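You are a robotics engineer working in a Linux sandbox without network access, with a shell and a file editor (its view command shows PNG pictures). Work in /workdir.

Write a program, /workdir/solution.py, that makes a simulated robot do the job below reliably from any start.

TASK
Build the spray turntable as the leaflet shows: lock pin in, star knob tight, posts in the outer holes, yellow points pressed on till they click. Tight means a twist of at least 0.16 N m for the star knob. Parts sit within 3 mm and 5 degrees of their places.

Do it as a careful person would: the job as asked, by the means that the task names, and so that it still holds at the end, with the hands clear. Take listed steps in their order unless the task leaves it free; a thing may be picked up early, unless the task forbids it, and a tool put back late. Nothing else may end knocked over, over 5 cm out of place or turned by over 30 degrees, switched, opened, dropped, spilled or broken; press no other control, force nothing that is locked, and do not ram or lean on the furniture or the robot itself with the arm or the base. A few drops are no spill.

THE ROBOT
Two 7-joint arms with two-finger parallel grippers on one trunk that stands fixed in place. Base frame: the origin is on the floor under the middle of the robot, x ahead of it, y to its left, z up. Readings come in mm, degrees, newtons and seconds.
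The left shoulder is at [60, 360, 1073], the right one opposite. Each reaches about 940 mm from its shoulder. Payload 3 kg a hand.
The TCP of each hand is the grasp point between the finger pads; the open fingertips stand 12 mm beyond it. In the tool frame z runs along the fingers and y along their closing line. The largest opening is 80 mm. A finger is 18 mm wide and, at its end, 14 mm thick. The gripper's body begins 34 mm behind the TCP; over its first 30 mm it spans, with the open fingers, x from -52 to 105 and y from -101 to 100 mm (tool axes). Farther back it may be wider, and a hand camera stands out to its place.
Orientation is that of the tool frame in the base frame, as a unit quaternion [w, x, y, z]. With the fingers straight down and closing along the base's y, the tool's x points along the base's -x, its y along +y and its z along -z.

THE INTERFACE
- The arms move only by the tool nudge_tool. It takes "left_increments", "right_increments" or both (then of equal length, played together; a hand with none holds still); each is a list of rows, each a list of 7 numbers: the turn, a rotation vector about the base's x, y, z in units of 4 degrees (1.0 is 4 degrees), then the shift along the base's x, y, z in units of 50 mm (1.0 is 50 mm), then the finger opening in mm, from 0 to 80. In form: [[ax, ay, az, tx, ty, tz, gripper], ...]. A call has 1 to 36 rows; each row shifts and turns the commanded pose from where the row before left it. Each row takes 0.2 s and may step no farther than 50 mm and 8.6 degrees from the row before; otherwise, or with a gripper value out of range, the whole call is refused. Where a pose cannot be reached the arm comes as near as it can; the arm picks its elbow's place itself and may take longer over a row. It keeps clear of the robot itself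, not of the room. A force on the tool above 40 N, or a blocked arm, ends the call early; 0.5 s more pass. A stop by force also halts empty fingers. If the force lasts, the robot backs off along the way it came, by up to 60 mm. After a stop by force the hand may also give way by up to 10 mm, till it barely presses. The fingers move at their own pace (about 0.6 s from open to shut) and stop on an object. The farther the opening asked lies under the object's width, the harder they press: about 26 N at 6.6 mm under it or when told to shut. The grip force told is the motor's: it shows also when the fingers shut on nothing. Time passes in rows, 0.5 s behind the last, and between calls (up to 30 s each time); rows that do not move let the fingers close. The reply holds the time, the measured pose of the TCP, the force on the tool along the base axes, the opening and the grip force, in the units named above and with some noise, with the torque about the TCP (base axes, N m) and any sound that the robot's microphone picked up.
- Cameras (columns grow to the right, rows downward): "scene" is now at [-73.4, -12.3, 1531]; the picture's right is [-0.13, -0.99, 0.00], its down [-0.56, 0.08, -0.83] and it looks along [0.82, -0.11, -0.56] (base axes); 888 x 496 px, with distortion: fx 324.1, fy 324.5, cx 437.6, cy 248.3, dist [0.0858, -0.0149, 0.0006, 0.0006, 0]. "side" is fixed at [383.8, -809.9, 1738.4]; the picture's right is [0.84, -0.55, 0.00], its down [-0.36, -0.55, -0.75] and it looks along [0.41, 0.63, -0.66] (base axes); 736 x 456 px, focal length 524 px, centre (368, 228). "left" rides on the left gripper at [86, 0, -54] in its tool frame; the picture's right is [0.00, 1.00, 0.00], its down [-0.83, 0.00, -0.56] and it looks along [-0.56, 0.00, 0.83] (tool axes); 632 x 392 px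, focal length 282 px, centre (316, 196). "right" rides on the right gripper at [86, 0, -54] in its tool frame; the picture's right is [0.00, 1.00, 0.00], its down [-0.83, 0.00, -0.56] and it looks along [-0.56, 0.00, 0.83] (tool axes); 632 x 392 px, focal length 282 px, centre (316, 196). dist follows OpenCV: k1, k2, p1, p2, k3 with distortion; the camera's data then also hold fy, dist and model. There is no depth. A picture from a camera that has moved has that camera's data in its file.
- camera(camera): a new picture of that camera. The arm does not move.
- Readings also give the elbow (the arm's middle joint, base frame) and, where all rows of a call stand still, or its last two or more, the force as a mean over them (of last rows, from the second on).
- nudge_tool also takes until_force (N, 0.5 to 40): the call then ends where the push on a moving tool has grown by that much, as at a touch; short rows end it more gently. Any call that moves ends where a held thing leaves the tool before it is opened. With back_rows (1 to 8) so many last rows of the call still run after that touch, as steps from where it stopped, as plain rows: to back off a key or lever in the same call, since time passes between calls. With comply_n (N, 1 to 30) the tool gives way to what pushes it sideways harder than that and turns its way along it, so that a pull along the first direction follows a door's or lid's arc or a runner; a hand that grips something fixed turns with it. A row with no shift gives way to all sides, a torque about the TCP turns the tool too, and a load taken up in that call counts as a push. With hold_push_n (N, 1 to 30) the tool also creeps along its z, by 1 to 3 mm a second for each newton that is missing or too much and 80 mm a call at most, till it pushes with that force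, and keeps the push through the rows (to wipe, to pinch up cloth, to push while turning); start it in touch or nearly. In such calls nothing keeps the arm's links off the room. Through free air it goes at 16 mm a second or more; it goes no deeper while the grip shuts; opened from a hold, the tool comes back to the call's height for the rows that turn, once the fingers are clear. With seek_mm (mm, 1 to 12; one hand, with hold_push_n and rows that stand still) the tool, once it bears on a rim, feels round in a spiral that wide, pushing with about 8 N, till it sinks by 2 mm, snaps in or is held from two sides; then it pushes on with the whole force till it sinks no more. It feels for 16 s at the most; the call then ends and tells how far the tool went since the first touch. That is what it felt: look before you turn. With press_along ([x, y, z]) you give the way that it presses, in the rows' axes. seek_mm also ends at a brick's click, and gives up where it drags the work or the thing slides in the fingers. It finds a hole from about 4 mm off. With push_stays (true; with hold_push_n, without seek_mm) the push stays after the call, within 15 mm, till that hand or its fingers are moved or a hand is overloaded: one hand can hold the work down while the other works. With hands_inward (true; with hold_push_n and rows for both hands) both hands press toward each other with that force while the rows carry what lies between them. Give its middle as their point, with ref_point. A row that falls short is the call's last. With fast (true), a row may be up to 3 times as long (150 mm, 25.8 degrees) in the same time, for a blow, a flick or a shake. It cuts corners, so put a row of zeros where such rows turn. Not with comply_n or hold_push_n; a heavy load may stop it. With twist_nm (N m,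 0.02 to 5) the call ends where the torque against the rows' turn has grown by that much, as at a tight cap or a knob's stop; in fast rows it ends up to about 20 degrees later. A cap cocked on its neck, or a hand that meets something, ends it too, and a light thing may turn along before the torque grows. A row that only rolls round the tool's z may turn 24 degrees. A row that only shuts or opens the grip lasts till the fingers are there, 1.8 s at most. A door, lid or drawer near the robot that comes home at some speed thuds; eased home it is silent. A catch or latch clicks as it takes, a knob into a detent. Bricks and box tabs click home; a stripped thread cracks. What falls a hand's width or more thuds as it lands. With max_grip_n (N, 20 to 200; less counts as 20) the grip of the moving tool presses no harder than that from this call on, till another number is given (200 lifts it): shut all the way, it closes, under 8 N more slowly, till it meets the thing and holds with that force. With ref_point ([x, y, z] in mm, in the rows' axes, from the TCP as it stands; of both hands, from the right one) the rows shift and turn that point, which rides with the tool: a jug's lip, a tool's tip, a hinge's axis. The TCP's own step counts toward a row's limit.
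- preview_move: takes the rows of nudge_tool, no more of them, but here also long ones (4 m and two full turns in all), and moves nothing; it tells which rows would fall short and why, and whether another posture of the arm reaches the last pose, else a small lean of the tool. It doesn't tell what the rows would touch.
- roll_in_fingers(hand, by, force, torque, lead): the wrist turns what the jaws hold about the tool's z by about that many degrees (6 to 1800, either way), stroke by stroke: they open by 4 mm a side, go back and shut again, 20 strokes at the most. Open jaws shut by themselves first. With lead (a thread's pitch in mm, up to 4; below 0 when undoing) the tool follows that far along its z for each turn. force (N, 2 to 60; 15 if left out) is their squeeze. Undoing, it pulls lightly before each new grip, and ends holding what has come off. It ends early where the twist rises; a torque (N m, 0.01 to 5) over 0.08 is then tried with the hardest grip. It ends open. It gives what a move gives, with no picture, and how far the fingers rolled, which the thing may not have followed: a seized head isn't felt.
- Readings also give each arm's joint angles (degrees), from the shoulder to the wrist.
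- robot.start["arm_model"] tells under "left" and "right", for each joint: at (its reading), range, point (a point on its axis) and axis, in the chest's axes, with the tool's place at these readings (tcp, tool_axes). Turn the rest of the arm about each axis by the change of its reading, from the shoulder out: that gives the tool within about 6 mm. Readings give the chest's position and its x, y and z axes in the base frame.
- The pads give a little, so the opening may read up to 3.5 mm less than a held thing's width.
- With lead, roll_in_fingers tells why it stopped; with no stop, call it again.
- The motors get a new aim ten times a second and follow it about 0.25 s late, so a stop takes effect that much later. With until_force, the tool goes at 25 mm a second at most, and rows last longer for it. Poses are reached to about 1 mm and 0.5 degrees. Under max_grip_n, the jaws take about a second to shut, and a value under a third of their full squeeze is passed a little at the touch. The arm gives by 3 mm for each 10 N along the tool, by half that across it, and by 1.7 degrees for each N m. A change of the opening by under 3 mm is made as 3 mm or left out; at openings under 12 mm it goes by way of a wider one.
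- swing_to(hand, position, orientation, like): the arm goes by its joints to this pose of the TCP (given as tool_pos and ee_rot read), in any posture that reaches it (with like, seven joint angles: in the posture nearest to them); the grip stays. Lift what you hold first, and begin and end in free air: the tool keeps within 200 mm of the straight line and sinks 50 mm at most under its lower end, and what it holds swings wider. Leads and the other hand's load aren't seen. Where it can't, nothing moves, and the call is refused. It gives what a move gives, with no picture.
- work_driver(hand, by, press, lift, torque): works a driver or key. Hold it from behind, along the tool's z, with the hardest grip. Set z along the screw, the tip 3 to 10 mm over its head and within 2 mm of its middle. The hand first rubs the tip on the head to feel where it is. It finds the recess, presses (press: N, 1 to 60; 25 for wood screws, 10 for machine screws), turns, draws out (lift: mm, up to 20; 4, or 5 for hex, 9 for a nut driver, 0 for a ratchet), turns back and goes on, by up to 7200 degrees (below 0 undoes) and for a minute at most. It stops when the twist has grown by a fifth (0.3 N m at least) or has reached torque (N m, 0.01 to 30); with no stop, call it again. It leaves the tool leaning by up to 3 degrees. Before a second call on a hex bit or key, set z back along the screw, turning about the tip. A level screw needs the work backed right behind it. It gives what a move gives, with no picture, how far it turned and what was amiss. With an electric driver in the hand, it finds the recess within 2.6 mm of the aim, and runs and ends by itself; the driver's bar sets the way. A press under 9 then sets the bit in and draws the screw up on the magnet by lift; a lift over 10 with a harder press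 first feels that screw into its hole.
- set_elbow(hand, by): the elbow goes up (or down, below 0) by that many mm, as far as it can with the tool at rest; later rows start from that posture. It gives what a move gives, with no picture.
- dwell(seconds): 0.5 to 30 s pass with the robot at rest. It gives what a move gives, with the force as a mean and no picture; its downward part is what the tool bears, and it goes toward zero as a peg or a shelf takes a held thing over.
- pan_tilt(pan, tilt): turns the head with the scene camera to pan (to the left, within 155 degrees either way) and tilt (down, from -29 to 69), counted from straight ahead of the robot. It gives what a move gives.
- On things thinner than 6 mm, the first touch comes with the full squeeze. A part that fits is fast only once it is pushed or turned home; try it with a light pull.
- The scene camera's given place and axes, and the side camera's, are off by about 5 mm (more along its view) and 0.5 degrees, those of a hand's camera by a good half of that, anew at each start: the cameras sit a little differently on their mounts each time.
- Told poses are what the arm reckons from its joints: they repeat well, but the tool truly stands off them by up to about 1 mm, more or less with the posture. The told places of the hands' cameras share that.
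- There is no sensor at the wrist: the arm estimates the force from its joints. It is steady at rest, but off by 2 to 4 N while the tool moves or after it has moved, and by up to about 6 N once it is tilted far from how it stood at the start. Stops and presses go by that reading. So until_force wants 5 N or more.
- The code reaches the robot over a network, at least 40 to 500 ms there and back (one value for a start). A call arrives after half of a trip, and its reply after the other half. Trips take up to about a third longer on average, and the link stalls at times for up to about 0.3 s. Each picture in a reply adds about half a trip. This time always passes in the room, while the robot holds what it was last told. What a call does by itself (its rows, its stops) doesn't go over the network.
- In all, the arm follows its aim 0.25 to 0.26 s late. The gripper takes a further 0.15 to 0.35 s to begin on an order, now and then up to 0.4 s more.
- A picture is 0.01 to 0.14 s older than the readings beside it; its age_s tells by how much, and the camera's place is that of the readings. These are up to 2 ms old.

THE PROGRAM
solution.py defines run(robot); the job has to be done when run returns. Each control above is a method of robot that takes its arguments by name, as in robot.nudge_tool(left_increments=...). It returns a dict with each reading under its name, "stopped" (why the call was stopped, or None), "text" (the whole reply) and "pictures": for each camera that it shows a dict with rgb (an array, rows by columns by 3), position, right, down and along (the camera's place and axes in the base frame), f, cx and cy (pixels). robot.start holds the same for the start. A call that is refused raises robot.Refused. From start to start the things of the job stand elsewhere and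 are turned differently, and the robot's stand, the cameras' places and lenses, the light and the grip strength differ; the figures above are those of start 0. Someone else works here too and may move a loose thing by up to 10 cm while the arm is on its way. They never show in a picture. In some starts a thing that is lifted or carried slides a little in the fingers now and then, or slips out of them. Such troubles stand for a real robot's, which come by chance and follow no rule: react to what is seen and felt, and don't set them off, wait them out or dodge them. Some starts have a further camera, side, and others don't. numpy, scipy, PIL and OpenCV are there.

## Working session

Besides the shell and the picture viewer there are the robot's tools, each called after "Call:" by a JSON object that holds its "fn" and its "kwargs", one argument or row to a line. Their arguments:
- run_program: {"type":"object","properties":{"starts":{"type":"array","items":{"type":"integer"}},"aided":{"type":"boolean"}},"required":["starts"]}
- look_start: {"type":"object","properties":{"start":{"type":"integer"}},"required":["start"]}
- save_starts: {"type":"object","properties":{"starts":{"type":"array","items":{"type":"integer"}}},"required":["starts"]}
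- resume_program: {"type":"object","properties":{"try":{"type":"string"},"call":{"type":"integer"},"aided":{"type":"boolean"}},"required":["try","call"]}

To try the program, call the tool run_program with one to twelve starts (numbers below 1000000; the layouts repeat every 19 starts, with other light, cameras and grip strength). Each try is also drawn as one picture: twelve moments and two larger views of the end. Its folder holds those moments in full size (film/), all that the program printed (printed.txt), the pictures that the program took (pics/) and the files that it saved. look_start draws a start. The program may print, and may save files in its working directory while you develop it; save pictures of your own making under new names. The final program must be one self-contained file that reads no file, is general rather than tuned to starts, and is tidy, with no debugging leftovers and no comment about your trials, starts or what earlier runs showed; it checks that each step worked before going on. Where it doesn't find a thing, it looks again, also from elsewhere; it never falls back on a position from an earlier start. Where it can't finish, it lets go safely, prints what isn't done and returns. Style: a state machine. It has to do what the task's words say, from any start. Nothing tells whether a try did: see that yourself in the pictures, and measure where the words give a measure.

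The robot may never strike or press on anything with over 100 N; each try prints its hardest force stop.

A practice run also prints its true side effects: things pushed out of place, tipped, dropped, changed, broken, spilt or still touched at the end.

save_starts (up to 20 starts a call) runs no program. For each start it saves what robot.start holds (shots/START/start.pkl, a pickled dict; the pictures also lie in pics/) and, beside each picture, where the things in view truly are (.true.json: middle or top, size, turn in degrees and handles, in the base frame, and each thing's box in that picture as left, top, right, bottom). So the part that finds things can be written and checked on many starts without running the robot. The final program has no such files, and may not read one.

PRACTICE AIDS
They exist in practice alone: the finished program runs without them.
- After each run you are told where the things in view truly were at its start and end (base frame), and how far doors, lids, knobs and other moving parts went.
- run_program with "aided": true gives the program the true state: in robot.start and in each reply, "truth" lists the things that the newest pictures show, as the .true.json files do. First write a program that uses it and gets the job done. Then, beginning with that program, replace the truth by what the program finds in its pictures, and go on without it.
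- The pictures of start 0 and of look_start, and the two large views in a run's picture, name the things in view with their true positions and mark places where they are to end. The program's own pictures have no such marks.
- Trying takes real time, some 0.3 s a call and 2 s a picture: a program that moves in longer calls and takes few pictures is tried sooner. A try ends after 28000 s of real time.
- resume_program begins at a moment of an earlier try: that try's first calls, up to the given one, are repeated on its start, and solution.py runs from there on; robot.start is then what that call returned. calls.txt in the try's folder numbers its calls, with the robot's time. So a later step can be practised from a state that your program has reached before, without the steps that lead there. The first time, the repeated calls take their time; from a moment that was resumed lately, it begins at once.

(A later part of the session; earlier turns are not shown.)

```bash
cd /workdir; ls; ls runs | tail -20; wc -l src/*; cat dev/log.sh; cat dev/tail.py; cat dev/build.py
```

```text
dev
pics
runs
shots
solution.py
src
src_v1
src_v2
start0
012_start0
012_start1
012_start11
012_start2
013_start0
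014_start0
015_start0
016_start0
017_start20
017_start21
017_start22
017_start24
017_start25
017_start26
017_start28
017_start29
017_start30
017_start31
017_start33
017_start35
  104 src/10_geometry.py
  156 src/20_shape.py
  260 src/30_kit.py
   41 src/35_hand.py
  135 src/40_vision.py
  107 src/45_finding.py
  258 src/47_search.py
  136 src/50_room.py
  173 src/55_plan.py
  117 src/60_arm.py
  499 src/70_job.py
 1986 total
#!/bin/bash
# log.sh run [pattern-from] [lines] ; S=1 keeps the sight lines
F="^      pic\|stroke to\|^    base \[\|^$"; [ -z "$S" ] && F="$F\|sight_\|^      approach q\|^      verify q\|\] carry\|\] release\|\] verify"
awk -v p="${2:-.}" '$0~p{f=1} f' runs/$1/printed.txt | grep -v "$F" | sed -e "s/the commanded pose now lies.*got//; s/the commanded pose is now the measured one//; s/the force on the tool changed by as much as was asked/TOUCH/; s/it sank and bears again, or is held from two sides/SANK/; s/the torque grew by the amount asked/TWIST/; s/stopped in //; s/\['hold_push_n', 'seek_mm', 'press_along'\]/SEEK/; s/\['until_force'\]//; s/tool went since the first touch//; s/ mounting True//; s/  */ /g" | cut -c1-190 | head -${3:-60}


# ======== development harness ========
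import pickle, time as _time, os as _os
np.set_printoptions(precision=2, suppress=True, linewidth=200)
_KNOWN = ('time', 'left_', 'right_', 'chest', 'head pan', 'left joints', 'right joints', 'truth')
MOST_PICS = 250
Job.MOST_TROUBLES = 10
class _Spy:
    def __init__(s, robot): s.r = robot; s.start = robot.start; s.Refused = robot.Refused; s.n = 0; s.truth = robot.start.get('truth'); s.job = None; s.t = 0; s.pics = 0
    def __getattr__(s, name):
        f = getattr(s.r, name)
        def call(**kw):
            rep = f(**kw); s.n += 1
            s.t = rep.get('time', s.t)
            if rep.get('truth'): s.truth = rep['truth']
            if name == 'camera':
                p = dict(rep['pictures'][kw['camera']]); p['rgb'] = cv2.imencode('.png', p['rgb'])[1]
                j = s.job; a = j.arm
                pickle.dump({'pic': p, 'truth': rep.get('truth'), 'mount': a and a.mount, 'width': a and a.width, 'held': j.held, 'kind': j.part and j.part.kind.name, 'state': s.state, 'step': j.step and j.step.name,
                             'parts': [(q.kind.name, q.pose) for q in j.parts]}, open('v%03d.pkl' % s.n, 'wb'))
                print('      pic', s.n); s.pics += 1
                if s.pics == MOST_PICS: raise GiveUp('dev: too many pictures')
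            elif name != 'preview_move':
                extra = [l for l in rep['text'].split('\n') if l and not l.startswith(_KNOWN) and not l.startswith('stops so far')]
                for h in ('left', 'right'):
                    q = np.array(rep.get(h + '_joint angles', [0] * 7))
                    if (h + '_increments' in kw or kw.get('hand') == h) and (np.abs(q[[0, 2, 4]]).max() > 140 or name == 'swing_to'): print('      JOINTS #%d' % s.n, name, h, q.round())
                if extra:
                    h = 'left' if 'left_increments' in kw or kw.get('hand') == 'left' else 'right'
                    print('      #%d' % s.n, [k for k in kw if 'incr' not in k], [e[:170] for e in extra], rep[h + '_tool_pos'], rep[h + '_contact_force'])
            return rep
        return call
_NAMES = {'roller': 'nylon roller', 'bushing': 'bronze bushing', 'platter': 'platter', 'lock pin': 'lock pin', 'long arm': 'long arm', 'short arm': 'short arm', 'washer': 'thick washer', 'star knob': 'star knob', 'post': 'riser post', 'point': 'cone point'}
def _err(spy, kind, pose):
    if not spy.truth: return ''
    c = carry(pose, kind.middle); T = [t for t in spy.truth if t['name'] == _NAMES.get(kind.name)]
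    if not T: return 'err ?'
    t = min(T, key=lambda t: np.linalg.norm(c - t['centre']))
    return 'err %s tilt %s' % (c - t['centre'], t.get('tilt'))
def _vec(T): return np.r_[T[:3, 3], np.degrees(Rotation.from_matrix(T[:3, :3]).as_rotvec())]
def _wrap_state(name):
    f = getattr(Job, name)
    def g(self, *a, **k):
        spy = self.robot; spy.state = name; t0 = _time.process_time()
        if name in ('choose', 'survey'): _dump(self, name)
        old = list(self.parts)
        r = f(self, *a, **k)
        msg = ''
        if name == 'survey':
            msg = '\n' + '\n'.join('    %s %s lean %.0f %s' % (p.kind.name, carry(inverse(self.base.pose) @ p.pose, p.kind.middle), lean_of(p.pose), _err(spy, p.kind, p.pose)) for p in self.parts if p.host is None and p not in old)
            msg += '\n  SEARCH ' + '; '.join('%s %.2f' % (n, f.score) for n, _, f in DEBUG) + ' missing ' + str([k.name for k in KINDS if self.missing(k)]); DEBUG.clear()
            msg += '\n    base %s yaw %.2f ' % (self.base.pose[:3, 3], yaw_of(self.base.pose)) + ' '.join('%s %s' % (a.name, _vec(a.mount)) for a in self.arms if a.mount is not None)
        if name == 'choose' and self.part is not None and r == self.approach:
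            m = self.move; d = lambda T: 'yaw %.0f lean %.0f' % (yaw_and_lean(T)[0], np.linalg.norm(yaw_and_lean(T)[1]))
            msg = '== %s: %s cost %.1f grip %s %s -> %s mounting %s' % (self.step.name, m.arm.name, m.cost, m.grip.pose[:3, 3], d(m.source @ m.grip.pose), d(m.goal @ m.grip.pose), bool(m.step))
        if name == 'approach': msg = _err(spy, self.part.kind, self.part.pose)
        if name == 'grasp': msg = 'w %.1f gf %.0f q %s' % (self.arm.width, self.arm.reading('gripper_force'), self.arm.reading('joint angles').round())
        if name in ('align', 'insert') and self.held is not None:
            msg = 'inhand %s seat %s' % (_vec(self.held @ self.move.grip.pose), self.seat[:3, 3] - self.step.place[:3, 3])
            if name == 'insert': msg += ' at %s q %s' % ((self.arm.tool @ self.held)[:3, 3] - self.goal[:3, 3], self.arm.reading('joint angles').round())
        print('[%d t%.0f c%.1f] %s %s' % (spy.n, spy.t, _time.process_time() - t0, name, msg))
        return r
    g.__name__ = name
    setattr(Job, name, g)
for _n in STATES: _wrap_state(_n)
_refine = refine
def refine(views, shape, pose, spread, *a, **k):
    r = _refine(views, shape, pose, spread, *a, **k)
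    import sys
    who = sys._getframe(1).f_code.co_name
    if who in ('sight_host', 'sight_held', 'approach', 'verify'):
        D = r[0] @ inverse(pose); print('      %s q%.2f d %s r %s' % (who, r[1], r[0][:3, 3] - pose[:3, 3], _vec(D)[3:]))
    return r
def _dump(j, name):
    idx = lambda p: None if p is None else j.parts.index(p)
    pickle.dump({'parts': [(p.kind.name, p.local, idx(p.host)) for p in j.parts], 'steps': [idx(s.part) for s in j.steps], 'stands': [(next(k.name for k in KINDS if k.stand is s), p) for s, p in j.stands],
                 'arms': [(a.mount, a.fee) for a in j.arms], 'arm': j.arm and j.arms.index(j.arm), 'surveys': j.surveys, 'state': name, 'spot': j.spot, 'step': j.step and j.steps.index(j.step), 'secured': [s.secured for s in j.steps]}, open('%s%03d.pkl' % ('s' if name == 'choose' else 'u', j.robot.n), 'wb'))
def _load(j, f):
    d = pickle.load(open(f, 'rb')); K = {k.name: k for k in KINDS + (BASE,)}
    j.parts = [Part(K[n], l) for n, l, _ in d['parts']]
    for p, (_, _, h) in zip(j.parts, d['parts']): p.host = None if h is None else j.parts[h]
    j.base = j.parts[0]; j.steps = leaflet_steps(j.base)
    for s, i in zip(j.steps, d['steps']): s.part = None if i is None else j.parts[i]
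    j.stands = [(K[n].stand, p) for n, p in d['stands']]
    for a, (m, fee) in zip(j.arms, d['arms']): a.mount, a.fee = m, fee
    j.arm = None if d['arm'] is None else j.arms[d['arm']]; j.surveys = d['surveys']; j.spot = d.get('spot'); j.step = None if d.get('step') is None else j.steps[d['step']]
    for s, c in zip(j.steps, d.get('secured', ())): s.secured = c
    return d.get('state', 'choose')
def run(robot):
    spy = _Spy(robot)
    if RESUME and 'arm_model' not in robot.start:
        robot.start['arm_model'] = pickle.load(open('/workdir/shots/0/start.pkl', 'rb'))['arm_model']
    job = Job(spy); spy.job = job
    if RESUME:
        job.find_base = getattr(job, _load(job, RESUME)); spy.n = int(_os.path.basename(RESUME)[1:-4])
    import io, contextlib
    job.run()
import sys,glob
# build.py final | dev [resume.pkl] [extra.py]
src='\n\n'.join(open(f).read().rstrip('\n')+'\n' for f in sorted(glob.glob('/workdir/src/*.py')))
if sys.argv[1]=='dev':
    res=[a for a in sys.argv[2:] if a.endswith('.pkl')]
    src+="\nRESUME=%r\nSTATES=[n for n in 'find_base survey choose approach grasp carry align insert tighten click set_down release verify inspect recover put_away drag finish'.split() if hasattr(Job,n)]\n"%('/workdir/'+res[0] if res else None)
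    src+=open('/workdir/dev/tail.py').read()
    for a in sys.argv[2:]:
        if a.endswith('.py'): src+='\n'+open(a).read()
open('/workdir/solution.py','w').write(src); compile(src,'solution.py','exec'); print(len(src.splitlines()),'lines')
```

```bash
cd /workdir; cat src/70_job.py
```

```text
# ----------------------------------------------------------------------------
# The job, as a state machine: each state is a method that returns the next one
# ----------------------------------------------------------------------------

class GiveUp(Exception):
    """The job cannot be finished."""


class Job:
    MOST_TRIES, MOST_KNOCKS, MOST_TROUBLES = 14, 4, 40
    SEEN = 0.28

    def __init__(self, robot):
        self.robot = robot
        self.arms = [Arm(robot, "left"), Arm(robot, "right")]
        self.parts, self.stands, self.steps = [], [], leaflet_steps(None)
        self.arm = self.base = None
        self.step = self.part = self.move = None
        self.held = None  # the held part's pose in the tool
        self.seat = self.goal = None  # as the hand's camera last showed them
        self.spot = None  # where trouble last arose
        self.grasps = []  # poses of the tool tried for this step
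        self.surveys = self.inspections = self.troubles = self.knocks = 0

    def run(self):
        state = self.find_base
        while state:
            try:
                state = state()
            except (Trouble, self.robot.Refused) as trouble:
                print(f"{state.__name__}: {trouble}")
                self.troubles += 1
                if self.troubles > self.MOST_TROUBLES + 3:
                    break
                state = self.finish if self.troubles > self.MOST_TROUBLES or not self.arm else self.recover
            except GiveUp as reason:
                print(f"giving up: {reason}")
                state = self.finish
        left = [step.name for step in self.steps if step.part is None]
        print("not done: " + "; ".join(left) if left else "the turntable is built")

    # --- what is known of the bench ------------------------------------------

    def things(self, but=()):
        parts = [(part.kind.shape, part.pose) for part in self.parts if part not in but]
        return [(LEAFLET, self.base.pose)] + self.stands + parts

    def room(self, but=()):
        return Room(self.base.pose, self.things(but))

    def loose(self, kind):
        return [part for part in self.parts if part.kind is kind and part.host is None]

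    def missing(self, kind):
        return sum(step.kind is kind and step.part is None for step in self.steps) - len(self.loose(kind))

    def mount(self, step, part, place):
        """Counts a step as done; place is its seat as seen together with the part."""
        turned = 0 if part.kind.is_round else yaw_of(inverse(place) @ part.pose)
        part.host, part.local, step.part = step.host.part, step.home @ turn(z=turned), part
        self.grasps = []

    def sight_host(self, views, host, cargo=()):
        """The host's pose as these pictures show it, or None; its own turn is kept."""
        around = self.things([host, self.part]) + list(cargo)
        starts = grid() if host is self.base or host.kind.is_round else grid(rz=(-1.5, 0, 1.5))
        pose, share = refine(views, host.kind.shape, host.pose, (1, 1, 0.1, 0.01, 0.01, 1), around, starts=starts)
        if share < self.SEEN or gap(pose, host.pose) > 8:
            return None
        if host is not self.base and not host.kind.is_round:
            host.local = host.local @ turn(z=wrap(yaw_of(pose) - yaw_of(host.pose)))
        return pose

    def sight_held(self, view):
        """Updates the held part's pose in the tool; False if it is not seen there."""
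        kind, pose = self.part.kind, view.tool @ self.held
        found, share = refine([view], kind.shape, pose, (0.5, 0.5, 0.5, 0.2, 1, 0.2), (), view.tool, (4,) + FINE)
        near, far = grid((-4, 0, 4), z=(-4, 0, 4), ry=(-8, 0, 8)), grid((-8, 0, 8), z=(-6, 0, 6), ry=range(-40, 41, 10))
        for starts, enough in ((near, 0.7), (far, 0.45)):
            if share < enough:
                slid = refine([view], kind.shape, pose, (5, 0.5, 5, 0.5, 10, 0.5), (), view.tool, starts=starts)
                found, share = slid if slid[1] > 1.15 * share else (found, share)
        if share > self.SEEN:
            self.held = inverse(view.tool) @ found
        return share > self.SEEN

    def planner_in_hand(self):
        """A planner for the held part, with the grip as it is now."""
        self.move.grip = Grip(inverse(self.held), self.move.grip.width)
        return Planner([self.arm], self.room([self.part]), self.part.kind, [self.move.grip])

    # --- ways of the arms ----------------------------------------------------

    def park(self, arm):
        spot = arm.reach.shoulder + (330, 0.2 * arm.reach.shoulder[1], 240)
        pose = shift(*spot) @ leaning(heading(spot - arm.reach.shoulder), (0, 0))
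        if gap(arm.aim, pose) > 30 and self.base:
            arm.travel(self.room(), pose)
        elif gap(arm.aim, pose) > 30:
            arm.glide(raised(pose, max(arm.aim[2, 3] - pose[2, 3], 0)), 30.0)
        if arm.is_wound_up():
            arm.unwind()

    def look_at(self, arm, target, yaw, distance, opening=80):
        if arm.is_wound_up():
            self.park(arm)
        room = self.room()
        pose, _ = viewpoints(arm.reach, room, target, yaw, distance)
        arm.travel(room, pose, opening)
        arm.play([], still=1)
        return arm.look()

    def look_around(self, target, yaws, distance):
        """Pictures of a point from these yaws, counted from the base's, by the arm that has it easiest."""
        room, yaw = self.room(), yaw_of(self.base.pose)
        self.use(min(self.arms, key=lambda arm: arm.fee - (arm is self.arm) / 2 + viewpoints(
            arm.reach, room, target, heading(target - arm.reach.shoulder), distance)[1]))
        return [self.look_at(self.arm, target, yaw + other, distance) for other in yaws]

    def use(self, arm):
        """Makes way for an arm, and before its first work finds how its camera sits."""
        if arm is not self.arm:
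            self.park(self.arms[1 - self.arms.index(arm)])
            self.arm = arm
        if arm.is_wound_up():
            self.park(arm)
        if arm.mount is None:
            target = carry(self.base.pose, 25 * UP)
            out = heading(target - arm.reach.shoulder)
            plan = ((0, 320, 80), (65, 240, 80), (0, 230, 30), (-65, 240, 55))
            shots = [(self.look_at(arm, target, out + yaw, far, opening), arm.width) for yaw, far, opening in plan]
            mount, pose, share = calibrate(shots, self.base.pose)
            if share < self.SEEN:
                raise Trouble("the hand's camera does not show the base where it was expected")
            if all(other.mount is None for other in self.arms):
                self.base.local = pose
            arm.mount, arm.fee = mount, 0.0

    # --- states: finding -----------------------------------------------------

    def find_base(self):
        def pictures():
            yield self.robot.start["pictures"]
            for arm in self.arms:
                self.park(arm)
            for pan, tilt in itertools.product((0, -40, 40, -80, 80), (35, 55)):
                self.robot.pan_tilt(pan=pan, tilt=tilt)
                yield self.robot.camera(camera="scene")["pictures"]

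        for some in pictures():
            pose = spot_base([View(picture) for picture in some.values()])
            if pose is not None:
                self.base = Part(BASE, pose)
                self.parts, self.steps = [self.base], leaflet_steps(self.base)
                return self.survey
        raise GiveUp("the blue base is nowhere in view")

    def survey(self):
        """Looks for the loose parts: round the spot of the last trouble, else over the whole board."""
        sway = (0, 25, -25, 45, -45)[self.surveys % 5]
        self.surveys += 1
        spot, self.spot, self.part = self.spot, None, None
        views = [] if spot is None else self.look_around(spot, (sway / 2 - 55, sway / 2, sway / 2 + 55), 250)
        for side in (1, -1) if spot is None else ():
            spots = [(50, 320, -20), (-30, 310, 0), (0, 230, 25)] + [(0, 70, -30), (-40, 70, 40)] * (self.surveys > 1)
            for x, y, yaw in spots:
                views += self.look_around(carry(self.base.pose, (x, y * side, 10)), [yaw * side + sway], 280)
        self.recognise(views)
        lost = any(self.missing(kind) for kind in KINDS)
        return self.survey if lost and (spot is not None or self.surveys == 1) else self.choose

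    def recognise(self, views):
        """Brings the list of loose parts up to date."""
        before = [part for part in self.parts if part is not self.base and part.host is None]
        search = Search(views, self.base.pose, self.things(before))
        for part in before:
            found = search.confirm(part.kind, part.pose) if search.shows(part.middle) else Find(1.0, part.pose)
            if found:
                part.local = found.pose
                search.accept(part.kind, found)
            else:
                self.parts.remove(part)
        for kind in KINDS:
            finds = []
            if self.missing(kind) and self.step and self.step.kind is kind and self.step.part is None:
                finds = [found for found in [search.confirm(kind, self.step.final, free=True)] if found]
                for found in finds:
                    search.accept(kind, found)
            for found in finds + search.find(kind, self.missing(kind) - len(finds)):
                self.parts.append(Part(kind, found.pose))
                stand = raised(found.pose, -kind.raised)
                if found.on_stand and all(gap(stand, other) > 15 for _, other in self.stands):
                    self.stands.append((kind.stand, stand))

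    def choose(self):
        """Takes the next step of the leaflet and plans a move for it; of like parts, one that fell goes first."""
        self.part = self.held = None
        self.step = first = next((step for step in self.steps if step.part is None), None)
        if first is None:
            return self.inspect
        first.tries, self.knocks = first.tries + 1, 0
        if first.tries > self.MOST_TRIES:
            raise GiveUp(f"{first.name} did not work in {self.MOST_TRIES} tries")
        steps = [step for step in self.steps if step.kind is first.kind and step.part is None]
        parts = self.loose(first.kind)
        planners = {part: Planner(self.arms, self.room([part]), part.kind, tried=self.grasps) for part in parts}
        for step, part in itertools.product(steps, parts):
            to_secure = step.kind in (KNOB, CONE) and not step.secured
            if not to_secure and step.holds(part.pose, 2.5):
                self.mount(step, part, step.final)
                return self.choose
            if to_secure and step.holds(part.pose, 11):
                seat = planners[part].seat(step, np.inf, part.pose)
                self.step, self.part, self.move = step, part, planners[part].cheapest(seat, [seat])
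                return self.approach if self.move.arm else self.survey
        fallen = [part for part in parts if self.has_fallen(part)]
        choices = [(fallen, steps), (parts, steps[:1]), (parts, steps[1:])]
        for (some, seats), limit in itertools.product(choices, (7, 14, 200)):
            for part in some if seats else ():
                move = planners[part].to_seat(part.pose, seats, limit)
                if move.arm:
                    self.step, self.part, self.move, limit = move.step or first, part, move, move.cost
            if self.part:
                return self.approach
        self.part = parts[first.tries % len(parts)] if parts else None
        return self.drag if parts else self.survey

    def has_fallen(self, part):
        upright = abs(part.pose[2, 2]) < 0.2 if part.kind is ROLLER else part.pose[2, 2] > 0.98
        return not upright or gap(part.pose, self.base.pose) < BASE_RADIUS + 60

    # --- states: bringing a part to its seat -----------------------------------

    def approach(self):
        """Looks at the part once more from just above it."""
        arm, part, move = self.move.arm, self.part, self.move
        self.use(arm)
        part.local, self.seat = move.source, self.step.place
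        tool, opening = part.pose @ move.grip.pose, move.grip.width + OPEN_BY
        if self.room([part]).lift(tool, hand_points(opening, 1, 2.5))[0] > 0:
            opening = move.grip.width + LET_GO_BY
        if move.step and part.kind is PLATTER:
            arm.travel(self.room(), raised(move.goal @ move.grip.pose, part.kind.lead + 10), opening)
            host = self.sight_host([arm.look()], self.base, [(part.kind.shape, part.pose)])
            self.seat = self.seat if host is None else host @ self.step.seat
        arm.travel(self.room(), raised(tool, LOOK_FROM), opening)
        pose, share = refine([arm.look()], part.kind.shape, part.pose, LEVEL, self.things([part]),
                             starts=grid((-3, 0, 3), (-3, 0, 3)))
        if share < self.SEEN + 0.07:
            raise Trouble(f"the {part.kind.name} is not where it was")
        part.local = pose
        return self.grasp

    def grasp(self):
        arm, part = self.arm, self.part
        tool = part.pose @ self.move.grip.pose
        self.grasps.append(tool)
        arm.settle(raised(tool, arm.aim[2, 3] - tool[2, 3]), 0.7)
        for force in (9, 12):
            if not arm.glide(raised(tool, 0.5), 4.0, until_force=force):
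                break
        if arm.tool[2, 3] - tool[2, 3] > 3.5:
            raise Trouble("the fingers met something on the way down")
        arm.settle(raised(tool, max(arm.aim[2, 3] - tool[2, 3] - 0.5, 0)), 0.5)
        arm.shut(self.move.grip.width)
        self.held = inverse(self.move.grip.pose)
        if part.kind in (KNOB, CONE) and self.step.holds(part.pose, 11):
            return self.tighten if part.kind is KNOB else self.click
        return self.carry

    def carry(self):
        arm, kind = self.arm, self.part.kind
        cargo = carry(self.held, kind.shape.skin(10, 6))
        arm.glide(raised(arm.aim, 12), 4.0)
        arm.travel(self.room([self.part]), self.move.goal @ inverse(self.held), cargo=cargo)
        return self.align if self.move.step else self.set_down

    def align(self):
        """Sees the part in the fingers and its seat in one picture, and brings the one over the other."""
        arm, kind, step, move = self.arm, self.part.kind, self.step, self.move
        for _ in range(4):
            view = arm.look()
            if not self.sight_held(view):
                raise Trouble(f"the {kind.name} is not seen in the fingers")
            slid = move.grip.pose @ self.held
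            if np.linalg.norm(slid[:3, 3]) > 4 or np.linalg.norm(rotation_between(SAME, slid)) > 6:
                seat = self.planner_in_hand().seat(step, np.inf)
                if np.isinf(seat.costs[0, 0]):
                    raise Trouble(f"the {kind.name} has slid too far in the fingers")
                move.goal = seat.poses[0, 0]
                return self.carry
            relative, host = inverse(step.place) @ move.goal, None
            if kind is not PLATTER:
                host = self.sight_host([view], step.host.part, [(kind.shape, view.tool @ self.held)])
            self.seat = self.seat if host is None else host @ step.seat
            self.goal = self.seat @ relative
            over = raised(self.goal, self.seat[2, 3] + kind.lead + 6 - self.goal[2, 3]) @ inverse(self.held)
            if gap(arm.tool, over) < 3 and np.linalg.norm(rotation_between(arm.tool, over)) < 3:
                across = (0, -1.2, 1.2, -2.2, 2.2)[self.knocks] * unit(over[:3, 0] * (1, 1, 0))
                arm.settle(shift(*across) @ over)
                return self.insert
            arm.settle(raised(over, 4), 0.7)
        raise Trouble(f"the {kind.name} does not come to rest over its seat")

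    def insert(self):
        """Lowers the part until it touches; where that is too early, feels for the way in."""
        arm, kind = self.arm, self.part.kind
        level = (self.goal @ inverse(self.held))[2, 3]
        drop = self.goal[2, 3] - self.seat[2, 3]
        for force, beyond in ((8, 3), (13, 5)):
            arm.glide(raised(arm.aim, level - arm.aim[2, 3] - beyond * (drop < 0.5)), 1.6, until_force=force)
            short = arm.tool[2, 3] - level
            if short < kind.slack or abs(short + drop - kind.lead) < 2.5:
                break
        if short > kind.slack or kind.catches:
            arm.play([], still=3, hold_push_n=10, seek_mm=4, press_along=[0, 0, -1])
        self.sight_held(arm.look())
        short = (arm.tool @ self.held)[2, 3] - self.goal[2, 3]
        if short < kind.slack + 1 or short + drop < kind.drop + 1:
            return {KNOB: self.tighten, CONE: self.click}.get(kind, self.release)
        print(f"the {kind.name} stopped {short:.1f} mm short of its seat")
        arm.glide(raised(arm.aim, max(kind.lead + 10 - drop - short, 5)), 5.0)
        self.knocks += 1
        if self.knocks > self.MOST_KNOCKS:
            raise Trouble(f"the {kind.name} does not go home")
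        return self.align

    def tighten(self):
        """Screws the knob down, stroke by stroke, until it resists with well over the twist asked for."""
        arm, room, width = self.arm, self.room([self.part]), self.move.grip.width
        knob, grip = arm.aim @ self.held, inverse(self.held)
        to_go = 360 * (knob[2, 3] - self.step.final[2, 3]) / THREAD_PITCH
        angles = np.arange(-240, 121, 10)
        tools = np.array([nudged(knob, 0, 0, 0, angle) @ grip for angle in angles])
        easy = arm.reach.strain(tools, room) + crowding(room, tools, width + OPEN_BY - LET_GO_BY, LET_GO_BY) < OUT_OF_REACH
        low = max([angle for angle in angles[~easy] if angle < 0], default=-250) + 10
        high = min([angle for angle in angles[~easy] if angle > 0], default=130) - 10
        high = max(high, 0) // STROKE * STROKE
        low = max(-STROKE * max(-low // STROKE, 1), high - 240)
        angle = turned = 0.0

        def way(start, end, sink):
            along = np.linspace(start, end, math.ceil(abs(end - start) / (6 if sink else 8.4)) + 1)[1:]
            return [nudged(knob, 0, 0, -THREAD_PITCH / 360 * (turned + sink * (start - a)), a) @ grip for a in along]

        for _ in range(120):
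            stop = arm.play(way(angle, min(low, angle - 20), 1), still=1, twist_nm=0.35)
            reached = angle - 130 + wrap(yaw_of(arm.tool @ self.held) - yaw_of(knob) - angle + 130)
            turned += angle - reached
            loaded = arm.reading("wrist_torque")[2]
            arm.open(width + OPEN_BY)
            twisting = arm.reading("wrist_torque")[2] - loaded
            print(f"stroke to {reached:.0f}, turned {turned:.0f} of {to_go:.0f}, twist {twisting:.2f}, {stop}")
            if stop and angle - reached < 25 and twisting > 0.28:
                print(f"the knob holds against {twisting:.2f} N m")
                self.step.secured = turned > to_go - 900
                return self.release
            if turned > to_go + 1200:
                break
            angle = reached + (high + 10 - reached) // STROKE * STROKE
            arm.play(way(reached, angle, 0), still=1)
            arm.shut(width)
        raise Trouble("the knob does not get tight")

    def click(self):
        """Presses the point on until it snaps."""
        arm = self.arm
        arm.play([], still=2)
        rest = arm.reading("contact_force")[2]
        for _ in range(16):
            arm.glide(raised(arm.aim, -2), still=2)
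            self.step.secured = arm.heard("snap")
            if self.step.secured or arm.reading("contact_force")[2] - rest > 31:
                break
        arm.glide(arm.tool, 4.0)
        if not self.step.secured:
            print("the point did not click")
        return self.release

    def set_down(self):
        arm = self.arm
        planned = self.held
        self.sight_held(arm.look())
        tool = self.move.goal @ inverse(self.held)
        if self.room([self.part]).lift(tool, hand_points(round(arm.width), 0, 3))[0] > 0:
            tool = self.move.goal @ inverse(planned)
        arm.settle(raised(tool, 14), 1.0)
        arm.glide(raised(tool, -4), 1.6, until_force=7)
        self.move.goal = arm.tool @ self.held
        return self.release

    def release(self):
        arm, part = self.arm, self.part
        part.local = self.move.goal
        if arm.load:
            arm.open(self.move.grip.width + LET_GO_BY)
        self.held = None
        arm.glide(raised(arm.aim, 15), 5.0)
        arm.glide(raised(arm.aim, LOOK_FROM - 20), still=2)
        if self.move.step:
            return self.verify
        self.spot = part.middle
        return self.survey

    def verify(self):
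        """Checks in a picture that the part sits in its seat."""
        part, step = self.part, self.step
        views = [self.arm.look()]
        host = self.sight_host(views, step.host.part, [(part.kind.shape, step.final)])
        place = step.final if host is None else host @ step.home
        around = [(shape, place @ inverse(step.final) @ pose) for shape, pose in self.things([part])]
        pose, share = refine(views, part.kind.shape, place, (0.3, 0.3, 2, 1, 1, 3), around, place,
                             starts=part.kind.doubts if part.kind is KNOB else grid())
        part.local = step.final @ inverse(place) @ pose
        print(f"{step.name}: off by {(part.pose - step.final)[:3, 3].round(1)}, share {share:.2f}")
        if share < self.SEEN + 0.07 or not step.holds(part.pose, 2.5) or part.kind in (KNOB, CONE) and not step.secured:
            self.parts.remove(part)
            raise Trouble(f"the {part.kind.name} is not seen to be home")
        self.mount(step, part, step.final)
        return self.choose

    # --- states: trouble and the end -------------------------------------------

    def recover(self):
        """Frees the hand after trouble, and has the bench looked at again."""
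        arm, part = self.arm, self.part
        on_thread = part is not None and part.kind is KNOB and self.held is not None and self.step.holds(
            arm.tool @ self.held, 9)
        if arm.load and not on_thread:
            return self.put_away
        if part is not None:
            self.spot = part.middle if self.held is None else arm.tool[:3, 3]
            self.spot = np.r_[self.spot[:2], self.base.pose[2, 3] + 20]
            if self.held is not None and part in self.parts:
                self.parts.remove(part)
        self.part = self.held = None
        if arm.opening == 0:
            arm.open(arm.width + LET_GO_BY)
        arm.glide(raised(arm.aim, 40), 6.0, until_force=15)
        return self.survey

    def put_away(self):
        """Plans to lay a held part on the board, as it should lie if the hand can do that."""
        arm, kind, planner = self.arm, self.part.kind, self.planner_in_hand()
        now = arm.tool @ self.held
        now[:3, 3] = 0
        as_it_is = raised(now, -carry(now, kind.shape.corners())[:, 2].min())
        options = [(OUT_OF_REACH + 20, arm.tool @ self.held)]
        for penalty, rests in ((0, kind.rests[:1]), (8, [as_it_is]), (16, [raised(as_it_is, 6)])):
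            for place in free_places(planner.room, kind, rests):
                station = planner.station(place, np.inf, LET_GO_BY)
                options.append((station.costs[0, 0] + penalty, station.poses[0, 0]))
        self.move.step, self.move.goal = None, min(options, key=lambda option: option[0])[1]
        return self.carry

    def drag(self):
        """Draws a part that no grasp suits into the open, under the tips of the shut fingers."""
        part = self.part
        arm, start, end = Planner(self.arms, self.room([part]), part.kind).drag(part.pose)
        print(f"no grasp suits the {part.kind.name} as it lies")
        self.spot = part.middle
        if arm:
            self.use(arm)
            arm.travel(self.room(), raised(start, 15), 0)
            arm.settle(raised(start, 8), 0.7)
            arm.glide(raised(start, -4), 1.0, until_force=6)
            arm.glide(raised(end, arm.aim[2, 3] - end[2, 3] - 1.5), 3.0, until_force=15)
            arm.glide(raised(arm.aim, 30), 6.0)
        return self.survey

    def inspect(self):
        """Looks the finished turntable over; a part that is not in its seat is looked for and put on again."""
        self.inspections += 1
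        views = self.look_around(carry(self.base.pose, 90 * UP), (-50, 0, 50), 290)
        for step in self.steps if self.inspections < 3 else ():
            if step.kind in (POST, CONE):
                pose, share = refine(views, step.kind.shape, step.final, (2, 2, 1, 1, 1, 1), self.things([step.part]))
                print(f"inspect {step.name}: {(pose - step.final)[:3, 3].round(1)} {share:.2f}")
                if share < self.SEEN or not alike(step.kind, pose, step.final, 5, 6):
                    print(f"{step.name}: it is not seen there any more")
                    for undone in [step] + [other for other in self.steps if other.host is step]:
                        undone.part.local, undone.part.host, undone.part = undone.part.pose, None, None
                    self.step = step
                    return self.survey
        return self.finish

    def finish(self):
        """Lets go of anything still held, on whatever lies under it, and draws the hands back."""
        for arm in self.arms:
            if arm.load:
                arm.load = 0.0
                arm.glide(raised(arm.aim, self.base.pose[2, 3] - arm.aim[2, 3]), 3.0, until_force=8)
            if arm.opening == 0:
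                arm.open(arm.width + LET_GO_BY)
            self.park(arm)


def run(robot):
    Job(robot).run()
```

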